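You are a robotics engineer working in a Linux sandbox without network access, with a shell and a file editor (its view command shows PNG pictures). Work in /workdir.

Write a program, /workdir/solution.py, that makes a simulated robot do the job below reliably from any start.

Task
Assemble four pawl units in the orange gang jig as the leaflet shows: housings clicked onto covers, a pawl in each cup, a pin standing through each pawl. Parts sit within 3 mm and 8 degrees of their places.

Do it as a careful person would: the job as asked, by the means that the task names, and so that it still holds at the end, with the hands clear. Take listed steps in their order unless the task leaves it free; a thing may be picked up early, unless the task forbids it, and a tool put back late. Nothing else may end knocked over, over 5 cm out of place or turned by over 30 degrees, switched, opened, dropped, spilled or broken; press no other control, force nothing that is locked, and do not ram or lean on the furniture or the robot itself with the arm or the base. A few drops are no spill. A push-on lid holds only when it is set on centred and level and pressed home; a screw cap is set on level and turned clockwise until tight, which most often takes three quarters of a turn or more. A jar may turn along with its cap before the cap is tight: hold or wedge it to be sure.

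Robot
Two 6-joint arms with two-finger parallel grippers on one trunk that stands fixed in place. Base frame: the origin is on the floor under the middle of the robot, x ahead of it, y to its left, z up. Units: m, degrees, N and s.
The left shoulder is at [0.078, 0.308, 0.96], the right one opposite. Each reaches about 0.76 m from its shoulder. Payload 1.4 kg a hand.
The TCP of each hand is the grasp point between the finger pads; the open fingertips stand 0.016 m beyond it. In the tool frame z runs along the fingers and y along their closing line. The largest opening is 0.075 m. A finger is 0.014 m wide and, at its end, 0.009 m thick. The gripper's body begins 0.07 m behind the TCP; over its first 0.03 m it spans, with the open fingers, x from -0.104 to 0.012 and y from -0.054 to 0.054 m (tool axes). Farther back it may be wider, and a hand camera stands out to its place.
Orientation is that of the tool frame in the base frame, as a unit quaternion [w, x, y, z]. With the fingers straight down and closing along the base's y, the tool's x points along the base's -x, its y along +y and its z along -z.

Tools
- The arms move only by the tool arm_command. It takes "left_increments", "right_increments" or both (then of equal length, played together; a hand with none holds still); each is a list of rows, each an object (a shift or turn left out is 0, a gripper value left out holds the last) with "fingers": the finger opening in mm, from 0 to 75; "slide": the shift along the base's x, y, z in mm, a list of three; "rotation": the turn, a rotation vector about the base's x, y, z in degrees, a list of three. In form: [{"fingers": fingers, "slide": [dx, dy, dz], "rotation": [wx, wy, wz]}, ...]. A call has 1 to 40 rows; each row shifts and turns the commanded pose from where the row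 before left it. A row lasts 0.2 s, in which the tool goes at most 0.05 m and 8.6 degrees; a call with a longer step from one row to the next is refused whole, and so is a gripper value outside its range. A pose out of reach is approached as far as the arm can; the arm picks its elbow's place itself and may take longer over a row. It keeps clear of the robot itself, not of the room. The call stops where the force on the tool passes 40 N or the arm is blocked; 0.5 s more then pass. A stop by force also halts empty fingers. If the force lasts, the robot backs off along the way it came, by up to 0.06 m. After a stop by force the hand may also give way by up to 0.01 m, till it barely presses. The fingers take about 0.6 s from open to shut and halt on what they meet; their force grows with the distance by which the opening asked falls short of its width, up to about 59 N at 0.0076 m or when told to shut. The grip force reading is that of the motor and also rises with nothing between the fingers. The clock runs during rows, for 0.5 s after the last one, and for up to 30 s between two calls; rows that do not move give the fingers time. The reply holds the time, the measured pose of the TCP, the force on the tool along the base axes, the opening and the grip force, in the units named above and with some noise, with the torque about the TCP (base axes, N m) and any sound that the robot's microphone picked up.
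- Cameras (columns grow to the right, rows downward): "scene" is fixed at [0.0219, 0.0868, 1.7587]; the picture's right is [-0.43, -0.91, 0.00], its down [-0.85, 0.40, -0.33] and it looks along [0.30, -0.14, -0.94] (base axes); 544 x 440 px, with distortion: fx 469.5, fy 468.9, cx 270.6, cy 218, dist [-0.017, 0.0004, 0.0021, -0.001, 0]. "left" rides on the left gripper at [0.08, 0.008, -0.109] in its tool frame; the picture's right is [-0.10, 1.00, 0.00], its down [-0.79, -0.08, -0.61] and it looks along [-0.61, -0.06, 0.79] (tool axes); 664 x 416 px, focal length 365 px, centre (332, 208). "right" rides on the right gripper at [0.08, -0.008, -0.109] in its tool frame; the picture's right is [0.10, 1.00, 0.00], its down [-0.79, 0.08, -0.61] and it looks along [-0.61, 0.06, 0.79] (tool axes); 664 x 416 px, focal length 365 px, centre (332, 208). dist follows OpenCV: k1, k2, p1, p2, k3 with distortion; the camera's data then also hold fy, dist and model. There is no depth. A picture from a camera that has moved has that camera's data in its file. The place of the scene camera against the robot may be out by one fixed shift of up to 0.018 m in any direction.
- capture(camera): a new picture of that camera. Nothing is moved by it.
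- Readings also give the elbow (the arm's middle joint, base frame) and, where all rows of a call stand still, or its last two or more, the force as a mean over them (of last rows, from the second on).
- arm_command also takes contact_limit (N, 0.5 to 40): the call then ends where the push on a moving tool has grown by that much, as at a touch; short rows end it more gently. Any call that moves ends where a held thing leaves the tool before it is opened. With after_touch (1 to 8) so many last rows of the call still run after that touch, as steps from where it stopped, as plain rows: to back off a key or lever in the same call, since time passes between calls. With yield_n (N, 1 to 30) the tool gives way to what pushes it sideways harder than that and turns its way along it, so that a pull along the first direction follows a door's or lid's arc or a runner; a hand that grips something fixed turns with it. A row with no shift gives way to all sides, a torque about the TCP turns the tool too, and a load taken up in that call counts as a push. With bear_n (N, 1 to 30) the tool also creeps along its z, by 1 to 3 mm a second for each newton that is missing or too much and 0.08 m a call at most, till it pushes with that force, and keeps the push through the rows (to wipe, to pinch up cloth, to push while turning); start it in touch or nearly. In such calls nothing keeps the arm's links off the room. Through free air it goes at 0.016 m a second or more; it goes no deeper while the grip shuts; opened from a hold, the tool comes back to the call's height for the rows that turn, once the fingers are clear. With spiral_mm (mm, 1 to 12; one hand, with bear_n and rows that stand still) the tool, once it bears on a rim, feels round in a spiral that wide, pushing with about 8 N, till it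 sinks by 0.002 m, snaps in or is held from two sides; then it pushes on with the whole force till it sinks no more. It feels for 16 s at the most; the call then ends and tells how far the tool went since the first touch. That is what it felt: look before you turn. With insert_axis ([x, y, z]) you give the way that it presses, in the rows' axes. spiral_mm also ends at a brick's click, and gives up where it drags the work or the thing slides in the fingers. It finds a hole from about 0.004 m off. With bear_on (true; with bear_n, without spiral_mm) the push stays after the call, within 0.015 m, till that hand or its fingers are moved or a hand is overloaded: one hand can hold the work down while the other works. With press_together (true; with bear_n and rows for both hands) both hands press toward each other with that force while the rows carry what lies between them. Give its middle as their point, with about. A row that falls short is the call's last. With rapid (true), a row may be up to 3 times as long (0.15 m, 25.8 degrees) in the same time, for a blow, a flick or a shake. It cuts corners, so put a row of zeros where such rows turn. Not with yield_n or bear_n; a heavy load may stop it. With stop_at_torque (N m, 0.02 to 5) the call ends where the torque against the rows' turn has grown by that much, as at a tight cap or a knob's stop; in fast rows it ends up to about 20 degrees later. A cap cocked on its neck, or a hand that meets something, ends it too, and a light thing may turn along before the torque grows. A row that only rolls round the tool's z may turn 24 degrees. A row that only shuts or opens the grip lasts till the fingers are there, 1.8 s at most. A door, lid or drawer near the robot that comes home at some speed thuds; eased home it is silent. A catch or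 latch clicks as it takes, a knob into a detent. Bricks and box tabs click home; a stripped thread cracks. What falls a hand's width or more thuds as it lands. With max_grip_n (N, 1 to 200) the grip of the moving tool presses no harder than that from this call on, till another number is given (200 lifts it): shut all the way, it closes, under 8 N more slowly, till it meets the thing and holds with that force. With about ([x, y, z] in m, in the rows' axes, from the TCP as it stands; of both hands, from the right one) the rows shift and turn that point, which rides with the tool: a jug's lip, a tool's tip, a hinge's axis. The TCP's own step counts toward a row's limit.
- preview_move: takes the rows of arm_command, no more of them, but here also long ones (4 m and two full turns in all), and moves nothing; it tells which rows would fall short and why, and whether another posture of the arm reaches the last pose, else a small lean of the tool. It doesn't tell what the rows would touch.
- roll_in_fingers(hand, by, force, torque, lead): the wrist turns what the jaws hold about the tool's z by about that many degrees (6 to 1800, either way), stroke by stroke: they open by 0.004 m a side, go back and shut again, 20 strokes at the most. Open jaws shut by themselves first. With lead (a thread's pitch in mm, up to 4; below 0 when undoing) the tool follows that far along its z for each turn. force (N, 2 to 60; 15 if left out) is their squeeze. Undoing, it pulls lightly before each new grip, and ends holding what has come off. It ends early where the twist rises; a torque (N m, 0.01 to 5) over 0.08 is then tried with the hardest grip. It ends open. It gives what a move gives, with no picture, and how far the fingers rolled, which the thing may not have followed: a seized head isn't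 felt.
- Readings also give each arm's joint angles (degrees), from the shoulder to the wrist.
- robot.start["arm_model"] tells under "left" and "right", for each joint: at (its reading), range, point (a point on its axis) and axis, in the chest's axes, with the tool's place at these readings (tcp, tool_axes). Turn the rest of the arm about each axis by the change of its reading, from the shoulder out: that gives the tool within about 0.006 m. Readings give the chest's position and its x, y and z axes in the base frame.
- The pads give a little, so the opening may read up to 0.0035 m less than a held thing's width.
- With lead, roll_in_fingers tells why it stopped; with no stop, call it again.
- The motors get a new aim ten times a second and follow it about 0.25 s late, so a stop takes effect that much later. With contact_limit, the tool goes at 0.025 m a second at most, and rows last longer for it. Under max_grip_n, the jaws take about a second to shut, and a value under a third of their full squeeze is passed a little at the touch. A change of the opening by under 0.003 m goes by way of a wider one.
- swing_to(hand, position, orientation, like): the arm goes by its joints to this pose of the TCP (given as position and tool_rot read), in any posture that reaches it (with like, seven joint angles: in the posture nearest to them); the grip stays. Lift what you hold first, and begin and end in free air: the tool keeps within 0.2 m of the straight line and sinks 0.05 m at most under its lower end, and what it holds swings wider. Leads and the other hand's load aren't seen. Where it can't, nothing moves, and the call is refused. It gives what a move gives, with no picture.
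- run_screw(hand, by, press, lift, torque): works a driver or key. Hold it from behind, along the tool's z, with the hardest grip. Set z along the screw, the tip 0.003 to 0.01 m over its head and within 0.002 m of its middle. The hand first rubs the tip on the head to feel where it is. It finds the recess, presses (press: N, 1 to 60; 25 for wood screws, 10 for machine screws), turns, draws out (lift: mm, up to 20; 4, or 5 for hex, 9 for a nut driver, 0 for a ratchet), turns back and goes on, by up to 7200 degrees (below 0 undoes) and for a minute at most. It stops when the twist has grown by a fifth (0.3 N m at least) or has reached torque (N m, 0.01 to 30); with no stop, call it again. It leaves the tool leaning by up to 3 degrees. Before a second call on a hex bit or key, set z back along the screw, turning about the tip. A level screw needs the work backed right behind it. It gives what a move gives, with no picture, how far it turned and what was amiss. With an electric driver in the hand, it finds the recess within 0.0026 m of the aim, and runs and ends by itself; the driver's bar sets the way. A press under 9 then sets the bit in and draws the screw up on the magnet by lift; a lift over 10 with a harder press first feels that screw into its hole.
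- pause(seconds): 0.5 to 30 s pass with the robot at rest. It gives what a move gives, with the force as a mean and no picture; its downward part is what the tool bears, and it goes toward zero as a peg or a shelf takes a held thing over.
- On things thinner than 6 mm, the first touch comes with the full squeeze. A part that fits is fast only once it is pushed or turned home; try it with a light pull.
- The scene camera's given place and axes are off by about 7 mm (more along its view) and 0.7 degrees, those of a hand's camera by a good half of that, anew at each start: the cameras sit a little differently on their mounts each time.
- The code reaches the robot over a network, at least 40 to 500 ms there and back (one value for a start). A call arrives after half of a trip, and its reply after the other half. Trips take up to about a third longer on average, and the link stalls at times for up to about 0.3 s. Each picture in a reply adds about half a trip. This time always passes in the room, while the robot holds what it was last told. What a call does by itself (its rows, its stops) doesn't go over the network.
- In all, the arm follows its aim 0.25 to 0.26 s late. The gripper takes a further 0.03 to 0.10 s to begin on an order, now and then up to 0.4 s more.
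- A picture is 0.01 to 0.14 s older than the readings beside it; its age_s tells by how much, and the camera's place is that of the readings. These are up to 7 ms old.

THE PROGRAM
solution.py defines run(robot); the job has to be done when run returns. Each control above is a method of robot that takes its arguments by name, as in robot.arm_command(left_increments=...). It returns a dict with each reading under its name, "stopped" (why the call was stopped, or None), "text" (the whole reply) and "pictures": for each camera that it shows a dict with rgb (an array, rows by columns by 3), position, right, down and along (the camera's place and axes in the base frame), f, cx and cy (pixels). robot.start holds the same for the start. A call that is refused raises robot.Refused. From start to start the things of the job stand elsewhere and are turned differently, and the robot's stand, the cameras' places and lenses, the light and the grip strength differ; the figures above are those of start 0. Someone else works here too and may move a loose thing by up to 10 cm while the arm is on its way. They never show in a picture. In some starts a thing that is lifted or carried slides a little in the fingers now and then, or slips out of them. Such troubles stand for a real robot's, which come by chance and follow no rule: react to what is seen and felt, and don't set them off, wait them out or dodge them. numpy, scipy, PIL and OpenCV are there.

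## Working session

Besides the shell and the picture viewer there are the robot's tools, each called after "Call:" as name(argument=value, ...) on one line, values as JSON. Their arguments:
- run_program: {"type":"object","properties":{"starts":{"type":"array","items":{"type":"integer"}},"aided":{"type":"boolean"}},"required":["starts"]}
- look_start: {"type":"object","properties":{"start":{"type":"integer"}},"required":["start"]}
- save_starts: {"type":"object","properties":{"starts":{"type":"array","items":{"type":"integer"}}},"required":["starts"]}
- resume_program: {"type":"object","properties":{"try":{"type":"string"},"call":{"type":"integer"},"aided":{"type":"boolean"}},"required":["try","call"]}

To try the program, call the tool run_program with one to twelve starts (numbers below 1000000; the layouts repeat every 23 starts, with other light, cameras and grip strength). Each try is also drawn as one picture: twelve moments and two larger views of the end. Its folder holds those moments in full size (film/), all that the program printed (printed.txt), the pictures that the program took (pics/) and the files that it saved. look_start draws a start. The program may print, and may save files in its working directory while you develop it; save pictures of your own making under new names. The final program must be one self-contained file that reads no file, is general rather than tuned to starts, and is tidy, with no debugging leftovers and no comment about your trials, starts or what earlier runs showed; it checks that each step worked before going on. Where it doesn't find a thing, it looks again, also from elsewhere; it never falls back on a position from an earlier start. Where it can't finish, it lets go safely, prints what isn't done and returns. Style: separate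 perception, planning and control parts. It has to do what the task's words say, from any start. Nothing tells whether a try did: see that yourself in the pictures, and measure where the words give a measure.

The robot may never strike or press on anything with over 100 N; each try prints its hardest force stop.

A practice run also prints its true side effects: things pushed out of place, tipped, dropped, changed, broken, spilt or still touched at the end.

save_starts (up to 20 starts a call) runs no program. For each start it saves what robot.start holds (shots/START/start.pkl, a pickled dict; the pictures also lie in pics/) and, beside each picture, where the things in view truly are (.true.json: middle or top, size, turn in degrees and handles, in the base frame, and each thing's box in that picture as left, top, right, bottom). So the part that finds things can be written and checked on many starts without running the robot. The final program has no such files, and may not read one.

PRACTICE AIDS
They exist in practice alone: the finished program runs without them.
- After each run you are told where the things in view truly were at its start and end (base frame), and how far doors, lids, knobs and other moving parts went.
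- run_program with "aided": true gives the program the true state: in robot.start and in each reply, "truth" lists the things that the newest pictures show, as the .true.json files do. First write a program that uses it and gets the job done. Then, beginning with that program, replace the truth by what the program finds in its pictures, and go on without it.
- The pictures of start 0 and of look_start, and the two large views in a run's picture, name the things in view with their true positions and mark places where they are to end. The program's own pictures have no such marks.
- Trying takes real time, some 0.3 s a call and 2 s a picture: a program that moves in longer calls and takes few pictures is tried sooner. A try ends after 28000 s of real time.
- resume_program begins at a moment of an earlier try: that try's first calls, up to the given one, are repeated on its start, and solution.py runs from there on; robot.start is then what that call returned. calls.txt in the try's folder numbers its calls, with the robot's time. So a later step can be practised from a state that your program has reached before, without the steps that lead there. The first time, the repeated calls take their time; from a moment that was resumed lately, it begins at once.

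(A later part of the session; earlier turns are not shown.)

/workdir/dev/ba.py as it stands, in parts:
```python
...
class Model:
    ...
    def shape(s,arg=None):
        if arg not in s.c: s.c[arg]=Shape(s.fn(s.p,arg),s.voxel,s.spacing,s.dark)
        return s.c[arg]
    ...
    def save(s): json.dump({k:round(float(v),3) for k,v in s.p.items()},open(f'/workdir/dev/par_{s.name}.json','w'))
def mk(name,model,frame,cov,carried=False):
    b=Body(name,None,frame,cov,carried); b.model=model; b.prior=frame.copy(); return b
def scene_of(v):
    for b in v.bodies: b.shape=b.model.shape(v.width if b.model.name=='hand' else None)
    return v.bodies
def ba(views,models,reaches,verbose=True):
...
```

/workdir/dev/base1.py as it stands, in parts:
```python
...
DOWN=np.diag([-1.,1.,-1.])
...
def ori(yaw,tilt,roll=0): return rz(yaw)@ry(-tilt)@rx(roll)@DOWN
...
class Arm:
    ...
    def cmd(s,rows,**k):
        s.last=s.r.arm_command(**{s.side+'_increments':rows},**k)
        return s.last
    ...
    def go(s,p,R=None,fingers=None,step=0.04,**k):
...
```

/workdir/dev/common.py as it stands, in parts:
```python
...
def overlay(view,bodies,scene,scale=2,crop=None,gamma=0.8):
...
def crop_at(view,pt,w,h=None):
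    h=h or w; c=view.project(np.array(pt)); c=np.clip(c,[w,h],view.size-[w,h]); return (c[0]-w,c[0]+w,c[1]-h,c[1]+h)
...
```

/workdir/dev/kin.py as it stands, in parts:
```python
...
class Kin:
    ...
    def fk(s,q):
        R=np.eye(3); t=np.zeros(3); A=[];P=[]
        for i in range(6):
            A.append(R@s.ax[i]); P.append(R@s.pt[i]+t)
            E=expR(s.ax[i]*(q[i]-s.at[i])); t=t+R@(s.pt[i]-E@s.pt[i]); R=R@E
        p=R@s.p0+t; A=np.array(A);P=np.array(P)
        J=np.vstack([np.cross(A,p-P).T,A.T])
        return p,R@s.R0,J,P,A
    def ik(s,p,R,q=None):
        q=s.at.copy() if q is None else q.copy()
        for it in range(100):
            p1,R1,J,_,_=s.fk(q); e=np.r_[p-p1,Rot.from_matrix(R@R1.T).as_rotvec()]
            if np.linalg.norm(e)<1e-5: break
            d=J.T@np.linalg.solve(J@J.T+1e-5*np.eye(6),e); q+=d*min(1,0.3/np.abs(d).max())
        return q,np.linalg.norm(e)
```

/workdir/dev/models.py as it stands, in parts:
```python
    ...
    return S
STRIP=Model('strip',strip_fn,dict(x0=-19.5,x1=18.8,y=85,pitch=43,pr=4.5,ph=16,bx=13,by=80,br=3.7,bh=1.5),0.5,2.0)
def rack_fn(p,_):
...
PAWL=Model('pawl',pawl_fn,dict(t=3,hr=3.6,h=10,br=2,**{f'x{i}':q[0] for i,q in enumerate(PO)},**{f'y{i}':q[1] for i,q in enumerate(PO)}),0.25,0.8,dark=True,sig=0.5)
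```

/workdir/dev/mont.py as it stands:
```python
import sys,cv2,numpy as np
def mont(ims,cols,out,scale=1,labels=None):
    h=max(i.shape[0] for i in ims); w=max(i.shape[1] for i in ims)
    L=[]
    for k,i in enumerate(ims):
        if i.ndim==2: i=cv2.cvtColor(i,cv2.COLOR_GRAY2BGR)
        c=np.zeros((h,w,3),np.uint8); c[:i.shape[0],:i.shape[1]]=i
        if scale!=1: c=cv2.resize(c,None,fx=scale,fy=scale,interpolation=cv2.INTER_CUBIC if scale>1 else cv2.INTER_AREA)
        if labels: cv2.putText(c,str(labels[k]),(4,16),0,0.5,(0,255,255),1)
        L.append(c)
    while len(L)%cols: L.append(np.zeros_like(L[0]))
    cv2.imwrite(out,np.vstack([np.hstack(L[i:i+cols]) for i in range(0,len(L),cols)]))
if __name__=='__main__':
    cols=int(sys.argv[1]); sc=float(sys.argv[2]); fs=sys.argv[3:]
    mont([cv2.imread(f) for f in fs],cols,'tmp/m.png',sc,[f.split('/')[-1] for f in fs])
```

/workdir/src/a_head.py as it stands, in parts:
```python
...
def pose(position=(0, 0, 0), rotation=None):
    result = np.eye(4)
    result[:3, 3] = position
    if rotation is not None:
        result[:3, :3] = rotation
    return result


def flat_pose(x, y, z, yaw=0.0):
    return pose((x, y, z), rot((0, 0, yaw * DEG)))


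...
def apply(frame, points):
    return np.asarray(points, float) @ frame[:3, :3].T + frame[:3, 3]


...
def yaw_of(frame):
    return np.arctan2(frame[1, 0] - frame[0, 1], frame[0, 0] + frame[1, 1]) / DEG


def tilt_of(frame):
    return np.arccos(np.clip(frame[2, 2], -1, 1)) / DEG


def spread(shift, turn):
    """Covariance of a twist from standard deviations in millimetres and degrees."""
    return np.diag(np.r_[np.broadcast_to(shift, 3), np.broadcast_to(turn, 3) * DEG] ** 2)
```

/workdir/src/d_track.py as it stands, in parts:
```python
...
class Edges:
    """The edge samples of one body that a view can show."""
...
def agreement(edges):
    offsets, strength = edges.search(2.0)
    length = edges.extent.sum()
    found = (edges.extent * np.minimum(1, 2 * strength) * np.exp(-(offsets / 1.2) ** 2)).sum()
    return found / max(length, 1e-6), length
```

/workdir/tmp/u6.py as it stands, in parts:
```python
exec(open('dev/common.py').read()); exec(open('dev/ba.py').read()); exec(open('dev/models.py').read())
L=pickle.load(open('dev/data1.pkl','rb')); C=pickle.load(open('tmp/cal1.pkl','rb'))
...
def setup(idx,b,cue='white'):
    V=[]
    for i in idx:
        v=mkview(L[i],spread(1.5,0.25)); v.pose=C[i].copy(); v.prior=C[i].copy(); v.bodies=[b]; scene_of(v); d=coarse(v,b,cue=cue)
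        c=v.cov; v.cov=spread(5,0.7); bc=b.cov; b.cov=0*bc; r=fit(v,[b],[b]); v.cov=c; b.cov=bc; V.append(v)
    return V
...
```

View /workdir/tmp/a.png

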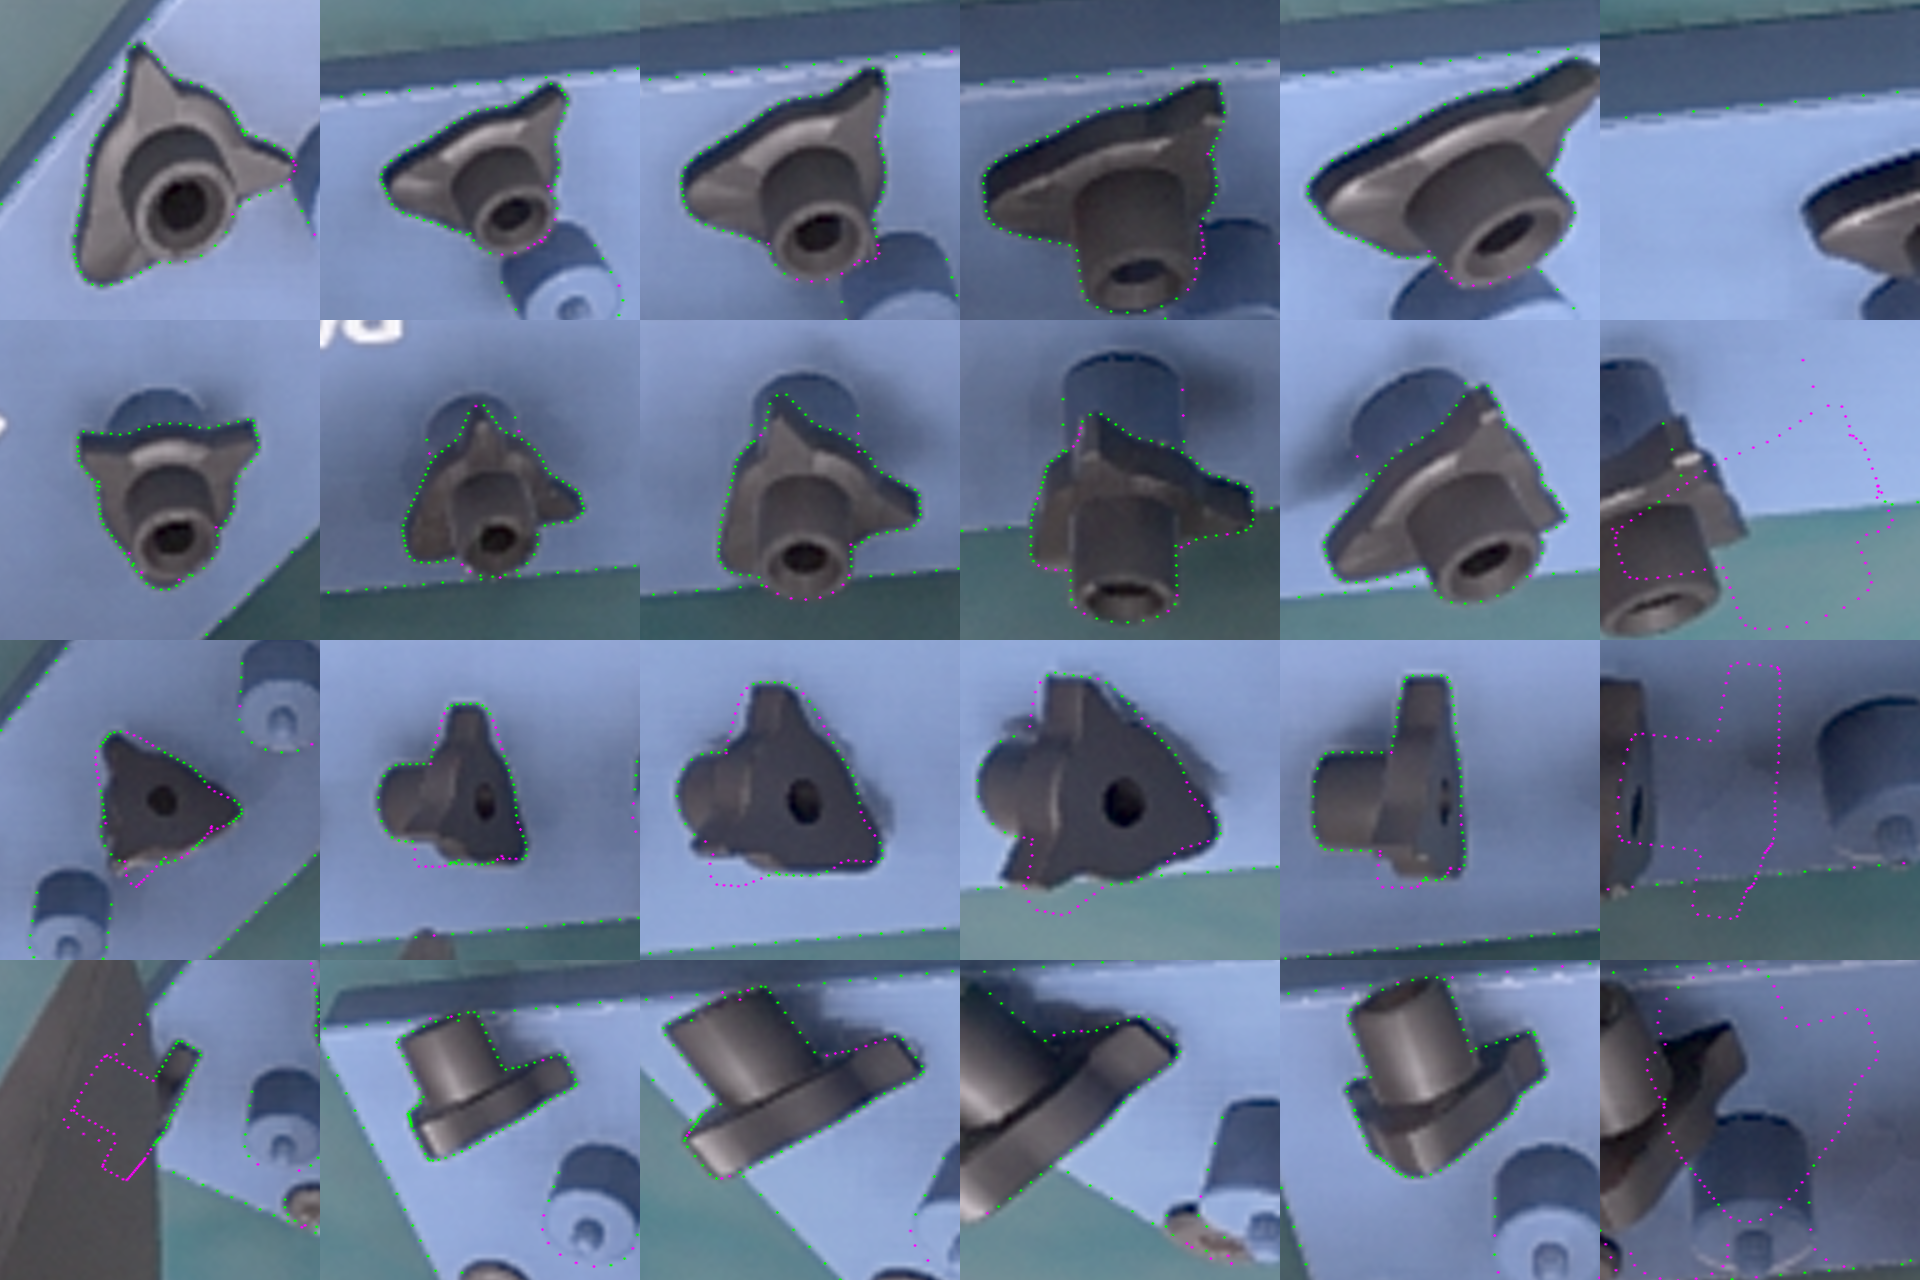

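View /workdir/tmp/b.png

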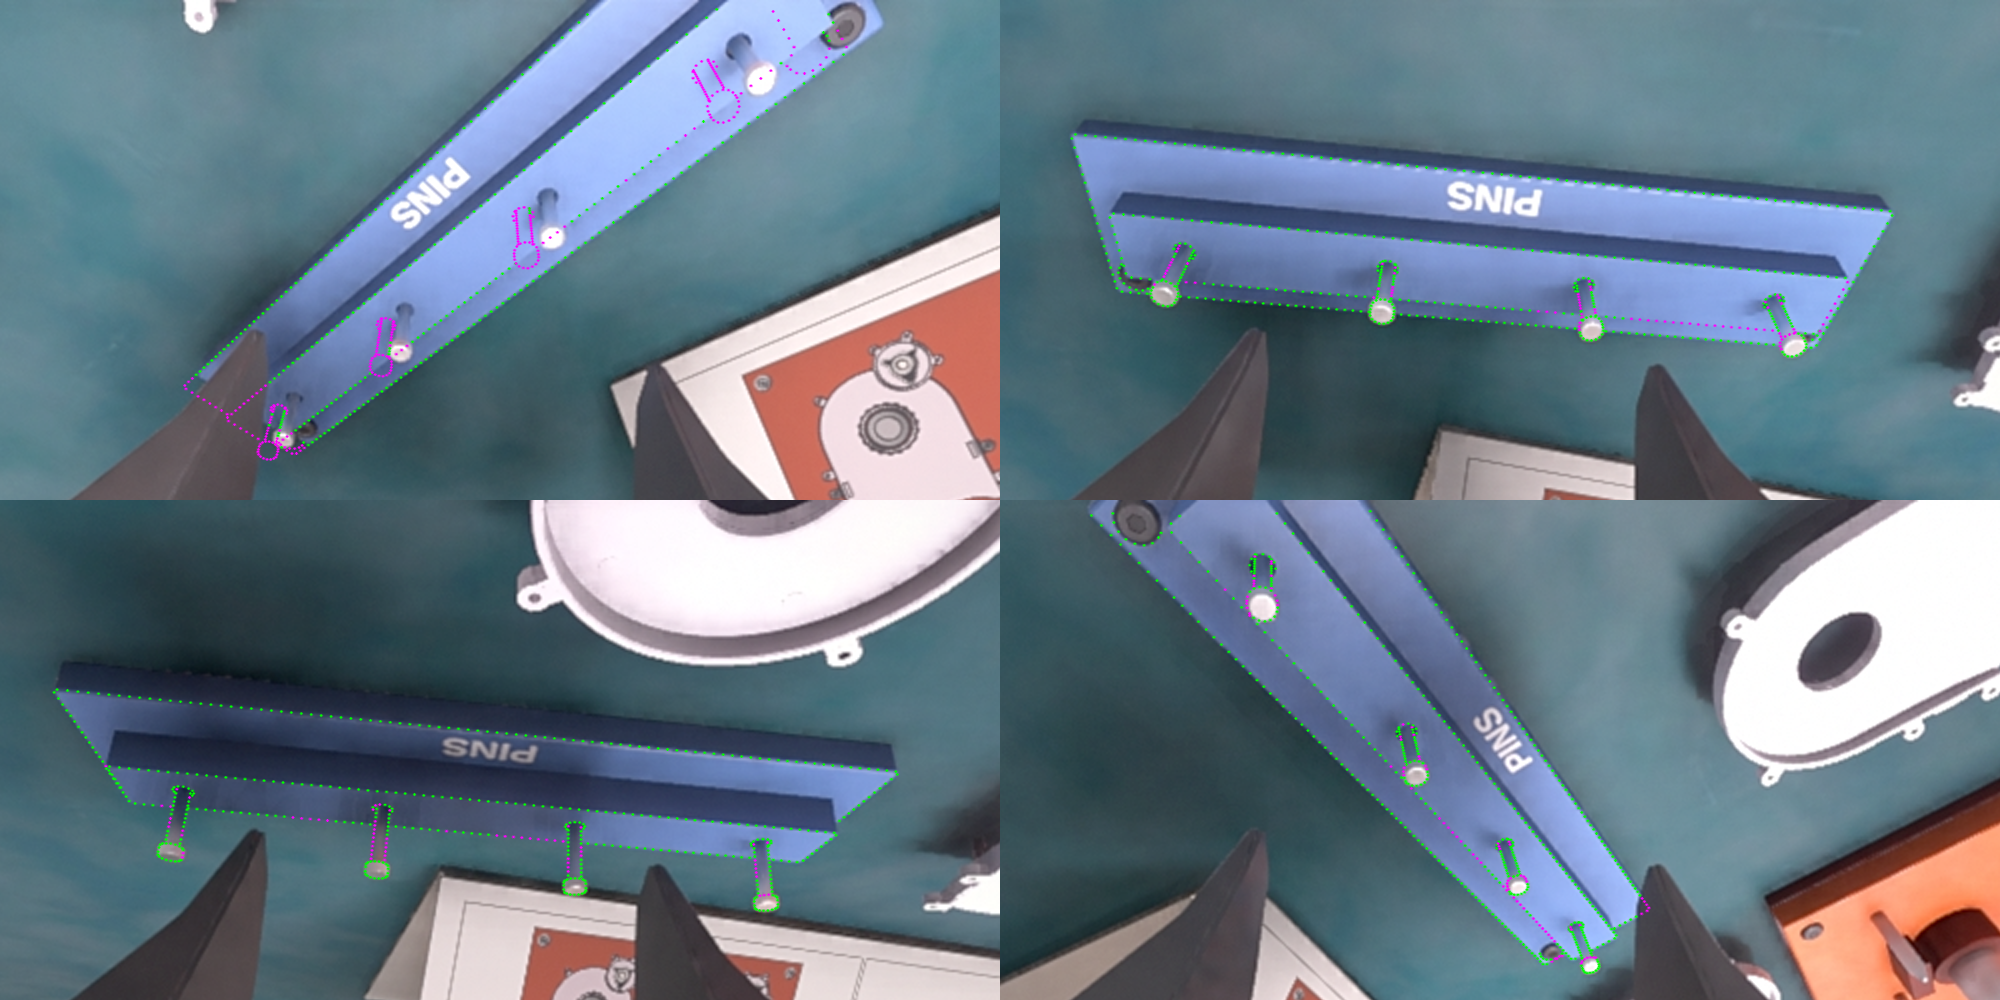

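```bash
cd /workdir && python - <<'E'
import json
json.dump(dict(x0=-19.87,x1=19.87,y=87.95,pitch=44,pr=4.5,ph=16.5,bx=14,by=82,br=4,bh=1.2),open('dev/par_strip.json','w'))
s=open('dev/models.py').read()
s=s.replace("STRIP=Model('strip',strip_fn,dict(x0=-19.5,x1=18.8,y=85,pitch=43,pr=4.5,ph=16,bx=13,by=80,br=3.7,bh=1.5),0.5,2.0)","STRIP=Model('strip',strip_fn,dict(x0=-19.5,x1=18.8,y=85,pitch=44,pr=4.5,ph=16,bx=14,by=82,br=3.7,bh=1.5),0.5,2.0,fixed=('pitch','bx','by'))")
open('dev/models.py','w').write(s)
E
cat > tmp/u8.py <<'E'
__name__='x'
exec(open('tmp/u6.py').read())
s=mk('s',STRIP,flat_pose(545-11.5,188+8,737.5),spread((5,5,3),(0.5,0.5,1)))
V=setup(range(30,36),s,'blue')
def tipped(c,yaw,tilt,spin): return pose(c,rot((0,0,yaw*DEG))@rot((0,tilt*DEG,0))@rot((0,0,spin*DEG)))
ba(V,[],[8,6,4,3,2,2]); 
S=s.pose; s.prior=S.copy(); s.cov*=0
P=[mk('p',PAWL,S@flat_pose(-12,57.7,8.5,-87),spread((1,1,0.5),(0.1,0.1,4))),mk('p',PAWL,S@flat_pose(0,22,16.5,-50),spread((1,1,0.5),(0.1,0.1,4)))]
for v in V: v.bodies=[s]+P
ba(V,[],[6,4,3])
def score(b,views):
    return sum(agreement(Edges(v,b,[b]))[0] for v in views)
for c,ax in (((-2.8,-40.5,14),-80),((-12.5,-72,14.5),-168)):
    best=[]
    for spin in range(0,360,20):
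        b=mk('p',PAWL,S@tipped(c,ax,106,spin),spread(2,12)); b.shape=PAWL.shape()
        W=[V[k] for k in(1,3,5)]
        for it in range(3):
          for v in W:
            cv=v.cov; v.cov=0*cv; b.cov=spread(1.5/(1+it),8/(1+it)); fit(v,[b],[b],(6,4,3)); v.cov=cv
        best.append((score(b,W),spin,b))
    best.sort(key=lambda t:-t[0]); print([(round(t[0],2),t[1]) for t in best]); b=best[0][2]; b.prior=b.pose.copy(); b.cov=spread(1,5); P.append(b)
for v in V: v.bodies=[s]+P
ba(V,[PAWL,STRIP],[4,3,2,2,2,2]); PAWL.save(); STRIP.save()
for b in P: F=inv(s.pose)@b.pose; print(F[:3,3],tilt_of(F),yaw_of(F),F[2,:3],'low',apply(F,b.shape.corners)[:,2].min())
mont([overlay(v,scene_of(v),v.bodies,5,crop_at(v,b.position,32),0.6) for b in P for v in V],6,'tmp/a.png')
E
time python tmp/u8.py; cat dev/e3.py; python - <<'E'
import pickle
L=pickle.load(open('/workdir/dev/data2.pkl','rb'))
print(L[8]['read']); print({k:v for k,v in L[8]['pic'].items() if k!='rgb'})
E
```

```text
8 {'strip': (1547, 0.23)}
6 {'strip': (1527, 0.21)}
4 {'strip': (1495, 0.18)}
3 {'strip': (1471, 0.17)}
2 {'strip': (1435, 0.15)}
2 {'strip': (1435, 0.15)}
6 {'strip': (1443, 0.18), 'pawl': (702, 0.34)}
4 {'strip': (1425, 0.17), 'pawl': (673, 0.3)}
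3 {'strip': (1403, 0.16), 'pawl': (656, 0.29)}
[(np.float64(2.42), 120), (np.float64(2.22), 160), (np.float64(2.19), 180), (np.float64(2.16), 200), (np.float64(2.13), 300), (np.float64(2.12), 340), (np.float64(2.12), 320), (np.float64(2.04), 240), (np.float64(2.04), 40), (np.float64(2.0), 220), (np.float64(1.95), 80), (np.float64(1.95), 100), (np.float64(1.95), 60), (np.float64(1.89), 280), (np.float64(1.45), 0), (np.float64(1.41), 20), (np.float64(1.38), 260), (np.float64(1.21), 140)]
[(np.float64(2.43), 140), (np.float64(2.29), 280), (np.float64(2.17), 20), (np.float64(2.14), 300), (np.float64(2.11), 260), (np.float64(2.02), 320), (np.float64(2.02), 40), (np.float64(2.0), 60), (np.float64(1.98), 160), (np.float64(1.93), 80), (np.float64(1.91), 180), (np.float64(1.88), 200), (np.float64(1.66), 0), (np.float64(1.62), 240), (np.float64(1.61), 120), (np.float64(1.59), 100), (np.float64(1.51), 220), (np.float64(1.5), 340)]
4 {'strip': (1418, 0.16), 'pawl': (1379, 0.21)}
3 {'strip': (1411, 0.15), 'pawl': (1343, 0.16)}
2 {'strip': (1375, 0.14), 'pawl': (1264, 0.14)}
2 {'strip': (1371, 0.13), 'pawl': (1279, 0.14)}
2 {'strip': (1370, 0.13), 'pawl': (1286, 0.14)}
2 {'strip': (1368, 0.13), 'pawl': (1269, 0.14)}
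pawl t=3.16 hr=3.81 h=9.52 br=2.10? x0=9.57 x1=8.86 x2=7.51? x3=4.16? x4=1.53 x5=-1.76 x6=-4.14 x7=-5.71 x8=-5.00 x9=-5.69 x10=-5.93 x11=-5.71 x12=-4.96 x13=-5.76 x14=-4.46 x15=-1.86 x16=1.70 x17=4.19? x18=7.48? x19=8.92 y0=0.15 y1=1.47 y2=2.38 y3=4.26 y4=5.78 y5=5.89 y6=7.56 y7=7.61 y8=3.41? y9=1.82? y10=0.05? y11=-1.66? y12=-3.40 y13=-7.39 y14=-7.54 y15=-5.85 y16=-5.67 y17=-4.18 y18=-2.37 y19=-1.55
strip x0=-19.95 x1=19.76 y=87.81 pr=4.52 ph=16.89 br=3.29 bh=1.29
[-12.05  57.77   8.82] 0.011963766596783736 -86.98146628250687 [ 0. -0.  1.] low 8.816560438788397
[-0.06 21.94 16.75] 0.011136012958998366 -49.80970609995175 [-0. -0.  1.] low 16.750547393287427
[ -3.01 -40.71  15.15] 108.36839976240107 -5.057318575646076 [-0.23  0.92 -0.32] low 8.229898116659658
[-12.73 -72.29  15.22] 107.20276223848354 10.741293522690066 [ 0.96  0.01 -0.3 ] low 8.625060230722092
def steps(A,name,seq,shots=False,hold=1,**k):
    p0=A.p.copy(); c=np.zeros(3); print('--',name)
    for d in seq:
        A.cmd([{'slide':list(map(float,d))}]+[{}]*hold,**k); c+=d
        print('   cmd',c,'got',np.round((A.p-p0)*1000,1),'F',A.last[A.side+'_wrist_force'],'t',A.last['time'])
        if shots: A.shot('step '+name)
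    A.cp=A.cp+c/1000
def run(robot):
    L=Arm(robot,'left'); R=Arm(robot,'right')
    L.go([0.33,0.3,0.93],DOWN); R.go([0.33,-0.25,0.93],DOWN)
    L.go([0.33,0.07,0.83],DOWN)
    for w in [75,60,45,30,15,8,0]:
        L.cmd([{'fingers':w},{}]); L.shot('finger')
    steps(L,'zero',[(0,0,0)]*2)
    steps(L,'x',[(1,0,0)]*6+[(-1,0,0)]*8,True)
    steps(L,'y',[(0,1,0)]*5+[(0,-1,0)]*7,True)
    steps(L,'z',[(0,0,1)]*6+[(0,0,-1)]*9,False)
    L.go([0.33,0.04,0.86],DOWN,fingers=20)
    R.go([0.33,-0.13,0.90],ori(90,20)); R.go([0.33,-0.06,0.87],ori(90,35)); R.shot('side'); L.shot('side')
    L.go([0.33,0.04,0.86],ori(-60,0)); R.shot('side'); L.shot('side')
    L.go([0.33,0.04,0.86],ori(-90,0)); R.shot('side'); L.shot('side')
    R.go([0.33,-0.2,0.93],ori(45,0))
    L.go([0.345,0.06,0.80],DOWN,fingers=0); L.shot('pretouch')
    r=L.cmd([{'slide':[0,0,-4]}]*12,contact_limit=6); print(r['text']); L.shot('touch')
    steps(L,'press',[(0,0,-2)]*4); L.shot('touch')
    steps(L,'up',[(0,0,3)]*5); L.shot('touch')
    L.go([0.345,0.06,0.83],DOWN); L.go([0.33,0.35,0.93],DOWN)
    R.go([0.33,0.0,0.84],ori(40,0))
    for w in [75,45,15,0]:
        R.cmd([{'fingers':w},{}]); R.shot('finger')
    save()
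{'stopped': None, 'text': "time: 20.1\nleft_position: [0.3298, 0.0702, 0.8314]\nleft_tool_rot: [0.001, 0.001, 1.0, -0.001]\nleft_wrist_force: [-1.3, 1.6, 0.0]\nleft_wrist_torque: [-0.04, 0.0, -0.01]\nleft_width: 0.0\nleft_grasp_force: 44.4\nleft_joint angles: [36.2, 32.5, 0.0, 97.4, 49.9, 90.0, 36.1]\nleft_elbow: [0.1903, 0.204, 1.1805]\nright_position: [0.3296, -0.2484, 0.9302]\nright_tool_rot: [0.003, 0.001, 1.0, -0.003]\nright_wrist_force: [1.2, 0.1, 0.0]\nright_wrist_torque: [-0.01, -0.01, -0.02]\nright_width: 0.0748\nright_grasp_force: 0.1\nright_joint angles: [9.5, 10.7, 0.0, 104.1, 64.9, 90.4, 9.6]\nright_elbow: [0.1267, -0.2885, 1.2185]\nleft joints allow a turn about the tool's z of: [160.0, -80.0]\nchest position: [-0.0, 0.0, 0.96]\nchest axes: [[1.0, 0.0, 0.0], [0.0, 1.0, 0.0], [0.0, 0.0, 1.0]]", 'time': 20.1, 'left_position': [0.3298, 0.0702, 0.8314], 'left_tool_rot': [0.001, 0.001, 1.0, -0.001], 'left_wrist_force': [-1.3, 1.6, 0.0], 'left_wrist_torque': [-0.04, 0.0, -0.01], 'left_width': 0.0, 'left_grasp_force': 44.4, 'left_joint angles': [36.2, 32.5, 0.0, 97.4, 49.9, 90.0, 36.1], 'left_elbow': [0.1903, 0.204, 1.1805], 'right_position': [0.3296, -0.2484, 0.9302], 'right_tool_rot': [0.003, 0.001, 1.0, -0.003], 'right_wrist_force': [1.2, 0.1, 0.0], 'right_wrist_torque': [-0.01, -0.01, -0.02], 'right_width': 0.0748, 'right_grasp_force': 0.1, 'right_joint angles': [9.5, 10.7, 0.0, 104.1, 64.9, 90.4, 9.6], 'right_elbow': [0.1267, -0.2885, 1.2185], "left joints allow a turn about the tool's z of": [160.0, -80.0], 'chest position': [-0.0, 0.0, 0.96], 'chest axes': [[1.0, 0.0, 0.0], [0.0, 1.0, 0.0], [0.0, 0.0, 1.0]]}
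{'position': array([0.2494, 0.0784, 0.9413]), 'right': array([ 0.099 ,  0.9951, -0.0011]), 'down': array([ 0.7851, -0.0775,  0.6144]), 'along': array([ 0.6113, -0.0618, -0.789 ]), 'f': 364.9, 'cx': 332.0, 'cy': 208.0, 'age_s': 0.086}
real	0m17.400s
user	0m17.005s
sys	0m1.069s
```

View /workdir/tmp/a.png

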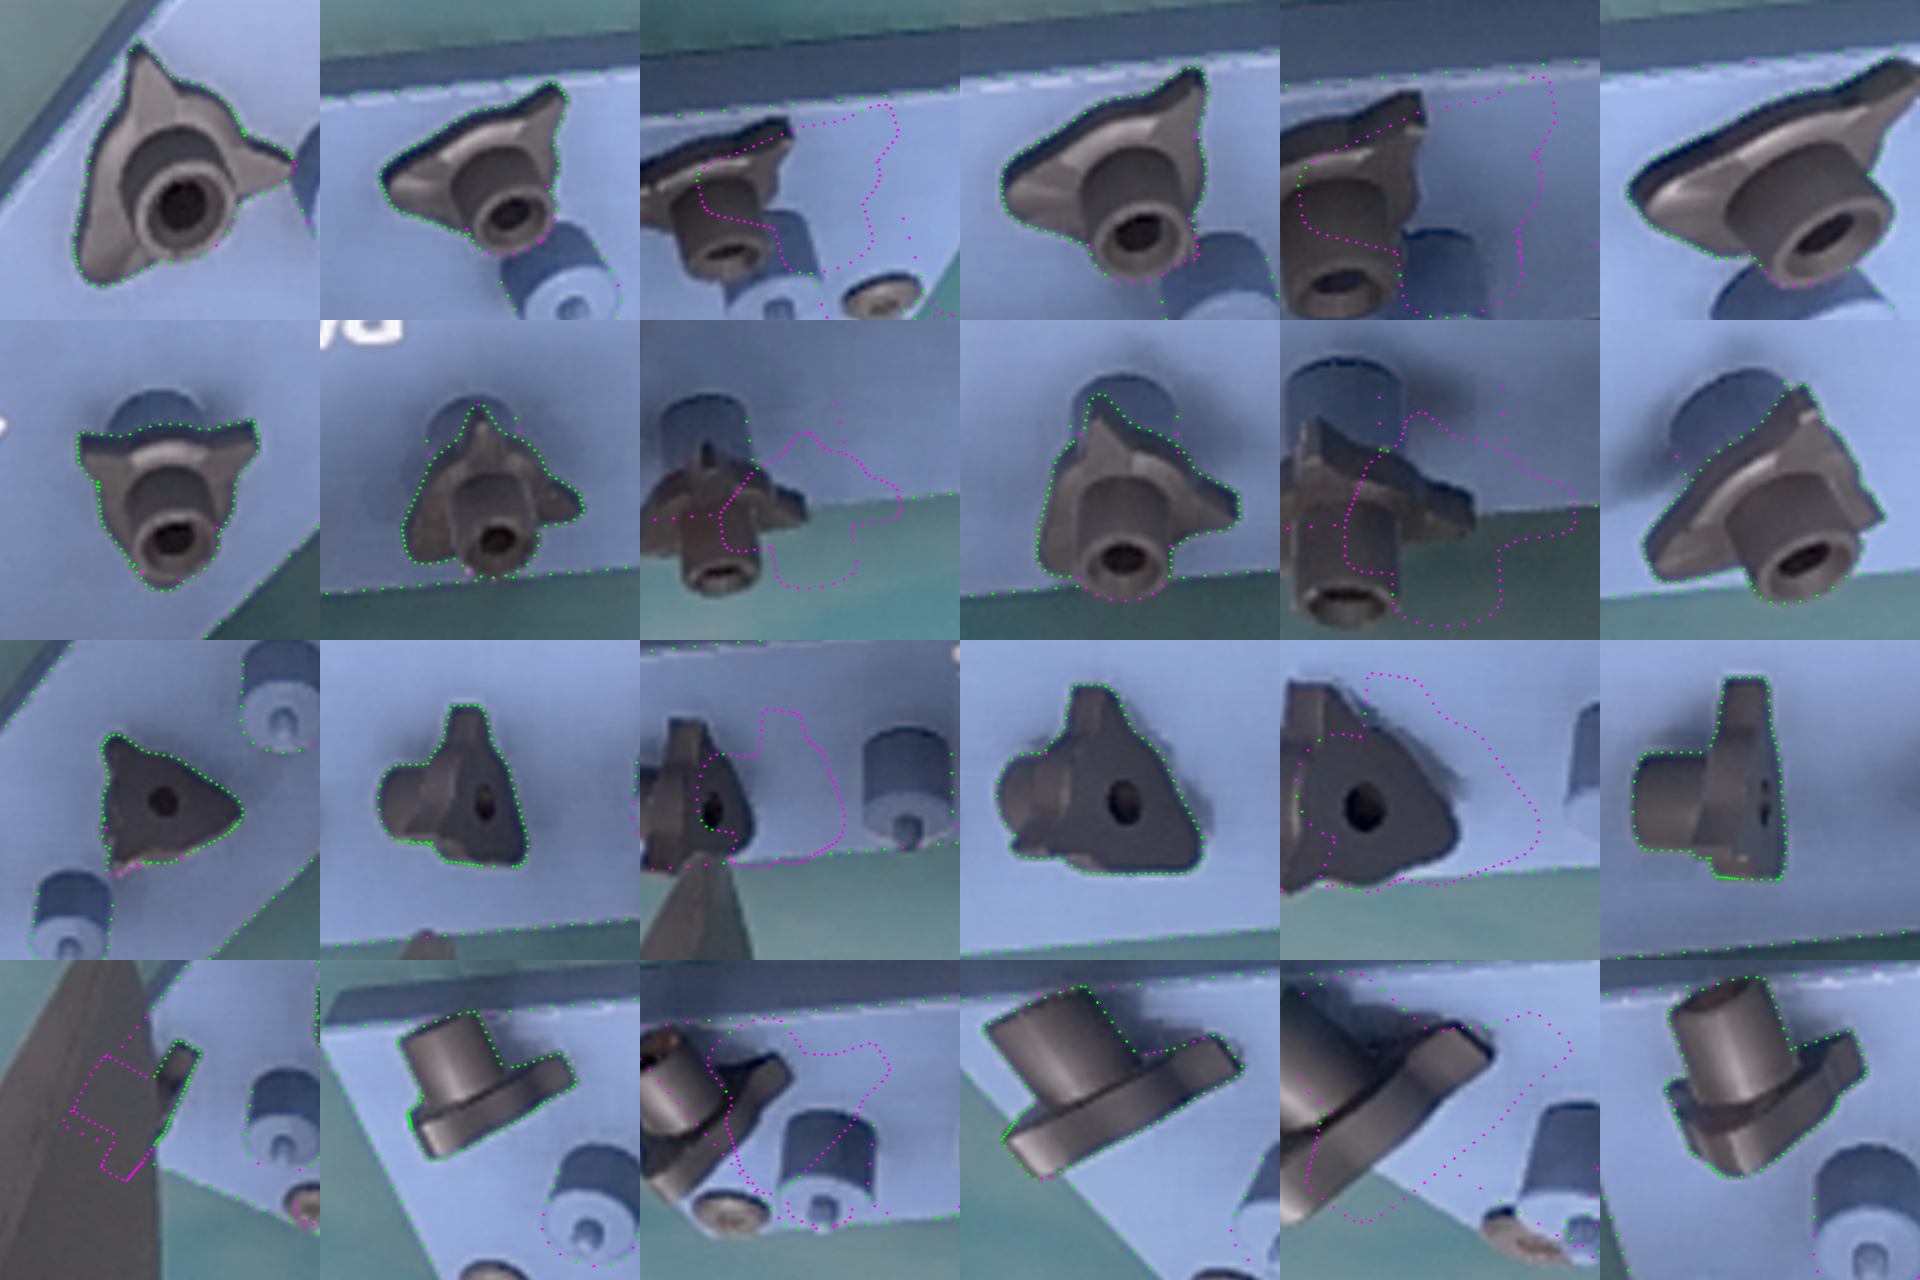

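```bash
cd /workdir && cut -c1-170 runs/006_start11/printed.txt | head -90; cat > tmp/u9.py <<'E'
exec(open('dev/common.py').read())
from kin import Kin
import re
st=pickle.load(open('shots/0/start.pkl','rb'))
print(st['arm_model'])
print(open('runs/005_start0/calls.txt').read()[:900])
E
python tmp/u9.py
```

```text
left cmd [0.33 0.3  0.93] err mm [0.7 2.9 2.2] rot [ 0.23 -0.34  0.11] F [1.7, -0.4, 1.5] t 1.8 None
right cmd [ 0.33 -0.25  0.93] err mm [-0.1  1.7  0.6] rot [-0.34 -0.46 -0.11] F [-0.3, 0.6, 0.9] t 3.6 None
left cmd [0.33 0.07 0.83] err mm [-2.7  0.4  2.4] rot [-0.34  0.23 -0.11] F [-1.0, 1.2, -0.6] t 5.9 None
-- zero
   cmd [0. 0. 0.] got [0. 0. 0.] F [-0.7, 0.0, 0.5] t 16.8
   cmd [0. 0. 0.] got [-0.1  0.  -0.1] F [0.1, 1.0, -0.2] t 17.8
-- x
   cmd [1. 0. 0.] got [0.1 0.3 0. ] F [-1.1, 0.8, -0.1] t 18.8
   cmd [2. 0. 0.] got [0.5 0.  0.2] F [-1.3, 1.6, 0.0] t 20.1
   cmd [3. 0. 0.] got [ 2.7 -0.8 -0.1] F [-0.9, 1.0, -1.2] t 21.4
   cmd [4. 0. 0.] got [ 3.2 -1.2 -0.3] F [-1.5, 1.1, -0.7] t 22.8
   cmd [5. 0. 0.] got [ 4.6 -1.4 -0.8] F [-1.3, 1.6, 0.1] t 24.1
   cmd [6. 0. 0.] got [ 5.4 -0.6 -0.9] F [-1.6, 0.6, -1.5] t 25.3
   cmd [5. 0. 0.] got [ 5.5 -0.7 -0.8] F [-0.3, -0.1, 1.1] t 26.6
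   cmd [4. 0. 0.] got [ 5.1 -1.4 -0.8] F [-0.7, 0.2, -0.2] t 27.9
   cmd [3. 0. 0.] got [ 4.4 -0.8 -1.4] F [-0.1, -0.3, -0.1] t 29.2
   cmd [2. 0. 0.] got [ 1.9  0.1 -2.5] F [1.3, -0.2, -0.7] t 30.6
   cmd [1. 0. 0.] got [ 1.8  0.1 -2.5] F [0.9, -0.5, -0.2] t 31.9
   cmd [0. 0. 0.] got [-0.1  0.9 -2.3] F [0.9, -0.6, 0.4] t 33.2
   cmd [-1.  0.  0.] got [-1.1  0.6 -2.7] F [1.1, 0.4, 0.4] t 34.5
   cmd [-2.  0.  0.] got [-1.7  0.7 -2.9] F [1.0, 0.3, -0.5] t 35.8
-- y
   cmd [0. 1. 0.] got [-0.5  0.5  0.3] F [1.1, -2.0, -0.9] t 37.1
   cmd [0. 2. 0.] got [-0.9  1.  -0.2] F [0.9, -1.1, 0.6] t 38.4
   cmd [0. 3. 0.] got [-0.3  1.5  0.7] F [1.8, -0.1, -0.1] t 39.7
   cmd [0. 4. 0.] got [-1.   2.4  0.3] F [1.4, -1.0, -0.3] t 41.0
   cmd [0. 5. 0.] got [-1.   2.7  0.9] F [1.6, -0.8, -0.2] t 42.2
   cmd [0. 4. 0.] got [-1.1  2.7  1. ] F [0.6, -0.5, -0.7] t 43.5
   cmd [0. 3. 0.] got [-1.3  2.4  0.9] F [-1.1, 0.7, -0.8] t 44.8
   cmd [0. 2. 0.] got [-1.3  2.   0.7] F [0.0, 0.4, -1.2] t 46.1
   cmd [0. 1. 0.] got [-0.7  1.2  1.2] F [-0.7, 0.8, -0.3] t 47.4
   cmd [0. 0. 0.] got [ 0.8 -0.4  2.3] F [-1.1, 0.9, 0.1] t 48.7
   cmd [ 0. -1.  0.] got [ 1.5 -1.7  2.2] F [-1.5, 0.4, -0.3] t 50.2
   cmd [ 0. -2.  0.] got [ 1.2 -2.2  2.2] F [-1.2, 0.3, 0.2] t 51.5
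-- z
   cmd [0. 0. 1.] got [-0.2 -0.5  0.6] F [-1.0, 1.5, -0.5] t 52.8
   cmd [0. 0. 2.] got [-0.3 -0.5  0.9] F [-1.2, 0.9, -0.4] t 53.8
   cmd [0. 0. 3.] got [-0.6  0.1  1.2] F [-2.5, 2.7, -0.4] t 54.9
   cmd [0. 0. 4.] got [-0.4 -0.1  2.2] F [-1.2, 0.4, -0.6] t 56.0
   cmd [0. 0. 5.] got [-1.   0.   2.5] F [-0.4, 1.1, -1.0] t 57.0
   cmd [0. 0. 6.] got [-1.5  0.4  2.7] F [-0.8, 0.6, -0.3] t 58.1
   cmd [0. 0. 5.] got [-1.4  0.3  2.7] F [1.0, -0.2, -0.4] t 59.1
   cmd [0. 0. 4.] got [-1.4  0.2  2.6] F [1.5, -0.3, -0.4] t 60.2
   cmd [0. 0. 3.] got [-1.1  0.4  2.5] F [0.4, 0.9, -0.4] t 61.2
   cmd [0. 0. 2.] got [-0.6 -0.2  2.3] F [0.0, 0.3, 1.3] t 62.2
   cmd [0. 0. 1.] got [-0.5 -0.6  2. ] F [-0.1, 0.1, -0.2] t 63.3
   cmd [0. 0. 0.] got [-0.4 -0.8  1.1] F [-0.9, 0.3, -0.6] t 64.5
   cmd [ 0.  0. -1.] got [-0.1 -0.8  0.6] F [0.2, -0.5, 0.0] t 65.5
   cmd [ 0.  0. -2.] got [-0.4 -0.3 -0.3] F [0.7, 0.0, 0.0] t 66.6
   cmd [ 0.  0. -3.] got [-0.6 -0.5 -0.4] F [0.2, 0.3, 0.4] t 67.6
left cmd [0.33 0.04 0.86] err mm [-0.3  1.7  1.7] rot [-0.46 -0.34 -0.11] F [-2.1, 2.3, 0.3] t 68.9 None
right cmd [ 0.33 -0.13  0.9 ] err mm [ 0.7 -1.1  1.2] rot [-0.29 -0.25 -0.46] F [-2.4, -1.9, -0.7] t 72.1 None
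right cmd [ 0.33 -0.06  0.87] err mm [2.2 0.1 4.2] rot [-0.1  -0.59 -0.27] F [-1.7, -1.6, 0.0] t 73.4 None
left cmd [0.33 0.04 0.86] err mm [4.  6.8 0.4] rot [ 0.33 -0.6  42.51] F [0.4, 3.0, -0.4] t 75.1 None
left cmd [0.33 0.04 0.86] err mm [4.  6.7 0.4] rot [ 0.26 -0.78 72.51] F [-1.1, 3.6, -0.9] t 76.5 None
right cmd [ 0.33 -0.2   0.93] err mm [-0.3  1.5 -1.8] rot [ 0.26 -0.02  0.28] F [-1.6, -1.0, -0.4] t 79.4 None
left cmd [0.345 0.06  0.8  ] err mm [-2.  -7.5  3.8] rot [-0.57 -0.34 -1.95] F [0.1, -0.5, 0.3] t 80.9 None
time: 80.9
left_position: [0.343, 0.0525, 0.8038]
left_tool_rot: [0.003, 0.017, 1.0, -0.005]
left_wrist_force: [0.1, -0.5, 0.3]
left_wrist_torque: [-0.01, 0.0, -0.02]
left_width: 0.0001
left_grasp_force: 44.2
left_joint angles: [37.2, 39.1, 0.0, 93.2, 47.1, 89.7, 35.2]
left_elbow: [0.2081, 0.1896, 1.1662]
right_position: [0.3297, -0.1985, 0.9282]
right_tool_rot: [0.001, -0.385, 0.923, 0.002]
right_wrist_force: [-1.8, -0.3, 0.2]
right_wrist_torque: [0.05, -0.01, -0.01]
right_width: 0.0748
right_grasp_force: 0.0
right_joint angles: [23.7, 13.3, 0.0, 101.5, 65.1, 89.7, -21.7]
right_elbow: [0.1339, -0.2703, 1.2184]
left joints allow a turn about the tool's z of: [160.0, -80.0]
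chest position: [-0.0, 0.0, 0.96]
chest axes: [[1.0, 0.0, 0.0], [0.0, 1.0, 0.0], [0.0, 0.0, 1.0]]
time: 83.6
left_position: [0.3421, 0.0525, 0.7755]
left_tool_rot: [0.0, 0.016, 1.0, -0.005]
left_wrist_force: [-0.2, -0.2, -0.2]
left_wrist_torque: [0.0, 0.02, 0.02]
left_width: 0.0001
left_grasp_force: 44.5
left_joint angles: [37.1, 42.4, 0.0, 94.8, 42.4, 89.5, 35.4]
left_elbow: [0.2162, 0.1803, 1.1548]
right_position: [0.3298, -0.1981, 0.9282]
right_tool_rot: [0.002, -0.386, 0.922, 0.003]
right_wrist_force: [0.3, 0.7, -0.1]
right_wrist_torque: [-0.01, 0.0, -0.03]
{'left': {'at': [-24.28, 5.27, 0.0, 100.7, 74.08, 90.61, -24.2], 'range': [[-148.0, 173.0], [-88.0, 118.0], [0.0, 0.0], [2.0, 175.0], [-88.0, 88.0], [2.0, 178.0], [-118.0, 118.0]], 'point': [[0.06, 0.3, -0.0409], [0.0782, 0.3082, 0.0], [0.0782, 0.3082, 0.0], [0.1004, 0.3182, 0.2629], [0.3301, 0.4218, 0.2531], [0.366, 0.4381, 0.1791], [0.3298, 0.4222, 0.1438]], 'axis': [[0.0, 0.0, -1.0], [-0.4113, 0.9115, 0.0], [0.0, 0.0, 0.0], [-0.4113, 0.9115, 0.0], [-0.4113, 0.9115, 0.0], [0.9115, 0.4113, -0.001], [0.0053, -0.0093, 0.9999]], 'slides': [False, False, False, False, False, False, False], 'tcp': [0.2852, 0.4233, 0.0131], 'tool_axes': [[-1.0, -0.0015, 0.0053], [-0.0014, 1.0, 0.0093], [-0.0053, 0.0093, -0.9999]]}, 'right': {'at': [-41.92, 3.65, 0.0, 94.77, 81.03, 90.64, -41.82], 'range': [[-148.0, 173.0], [-88.0, 118.0], [0.0, 0.0], [2.0, 175.0], [-88.0, 88.0], [2.0, 178.0], [-118.0, 118.0]], 'point': [[0.06, -0.3, -0.0409], [0.0749, -0.3133, 0.0], [0.0749, -0.3133, 0.0], [0.0874, -0.3246, 0.2635], [0.2743, -0.4924, 0.287], [0.3042, -0.5192, 0.2133], [0.2748, -0.4934, 0.1777]], 'axis': [[0.0, 0.0, 1.0], [0.6681, 0.7441, 0.0], [0.0, 0.0, 0.0], [0.6681, 0.7441, 0.0], [0.6681, 0.7441, 0.0], [-0.744, 0.6681, -0.0096], [-0.0003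, -0.0148, -0.9999]], 'slides': [False, False, False, False, False, False, False], 'tcp': [0.2307, -0.4952, 0.0467], 'tool_axes': [[-1.0, 0.0018, 0.0003], [0.0018, 0.9999, -0.0148], [-0.0003, -0.0148, -0.9999]]}}
1 2.1 s arm_command
2 3.7 s arm_command
3 5.2 s arm_command
4 5.5 s capture
5 6.9 s arm_command
6 8.3 s arm_command
7 8.6 s capture
8 10.1 s arm_command
9 11.6 s arm_command
10 11.9 s capture
11 13.5 s arm_command
12 14.8 s arm_command
13 15.1 s capture
14 16.5 s arm_command
15 17.9 s arm_command
16 18.1 s capture
17 19.9 s arm_command
18 21.5 s arm_command
19 21.7 s capture
20 23.2 s arm_command
21 24.6 s arm_command
22 24.8 s capture
23 26.8 s arm_command
24 28.5 s arm_command
25 28.7 s capture
26 30.5 s arm_command
27 32.1 s arm_command
28 32.4 s capture
29 33.9 s arm_command
30 35.3 s arm_command
31 35.5 s capture
32 37.0 s arm_command
33 38.4 s arm_command
34 38.7 s capture
35 40.4 s arm_command
36 41.9 s arm_command
37 42.2 s capture
38 44.5 s arm_command
39 46.7 s arm_command
40 47.0 s capture
41 48.9 s arm_command
42 50.6 s arm_command
43 50.9 s capture
44 52.8 s arm_command
45 5
```

```bash
cd /workdir && cat > dev/e4.py <<'E'
def run(robot):
    A=Arm(robot,'left'); K=A.K; rng=np.random.default_rng(0); out=[]
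    A.go([0.36,0.3,0.93],DOWN)
    def qnow(): return K.ik(A.p,A.R,np.radians(np.array(A.last['left_joint angles'])[K.idx]))[0]
    def play(qs,**k):
        rows=[]
        for q in qs:
            p,R,*_=K.fk(q); rows.append({'slide':list((p-A.cp)*1000),'rotation':list(Rot.from_matrix(R@A.cR.T).as_rotvec(degrees=True))}); A.cp=p; A.cR=R
        A.cmd(rows,**k)
    for P,R in (([0.36,0.08,0.85],DOWN),([0.5,0.0,0.85],ori(-30,25))):
        A.go(P,R); q0=K.ik(np.array(P),R,qnow())[0]; J=K.fk(q0)[2]
        up=np.linalg.solve(J,[0,0,0.001,0,0,0]); sg=np.where(np.abs(up)>1e-4,np.sign(up),1); print('up',np.degrees(up).round(3))
        for name,prof in (('slow',[1,1,.75,.5,.25,0,0]),('fast',[1,1,0,0]),('dither',[1,-.8,.6,-.45,.35,-.25,.15,-.1,0,0])):
            E=[]
            for t in range(6):
                q=q0+np.linalg.solve(J,np.r_[rng.normal(size=3)*0.001,0,0,0])
                play([q+sg*np.radians(1.2)*a for a in prof]); E.append(np.r_[(A.p-A.cp)*1000,np.degrees(qnow()-q)*sg])
                if t>=4:
                    e=(A.p-A.cp)*1000
                    D=[]
                    for k in range(2):
                        play([K.ik(A.cp-(0,0,0.002*j),A.cR,q)[0] for j in (1,2,2)]); D.append((A.p-A.cp)*1000-e)
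                    print('   descent drift',np.round(D,1).tolist())
            E=np.array(E); print(name,'mean',E.mean(0).round(2),'sd',E.std(0).round(2)); out.append(E)
    print(A.last['time'])
E
cat dev/kin.py dev/base1.py dev/e4.py > solution.py
```

```text
(no output)
```

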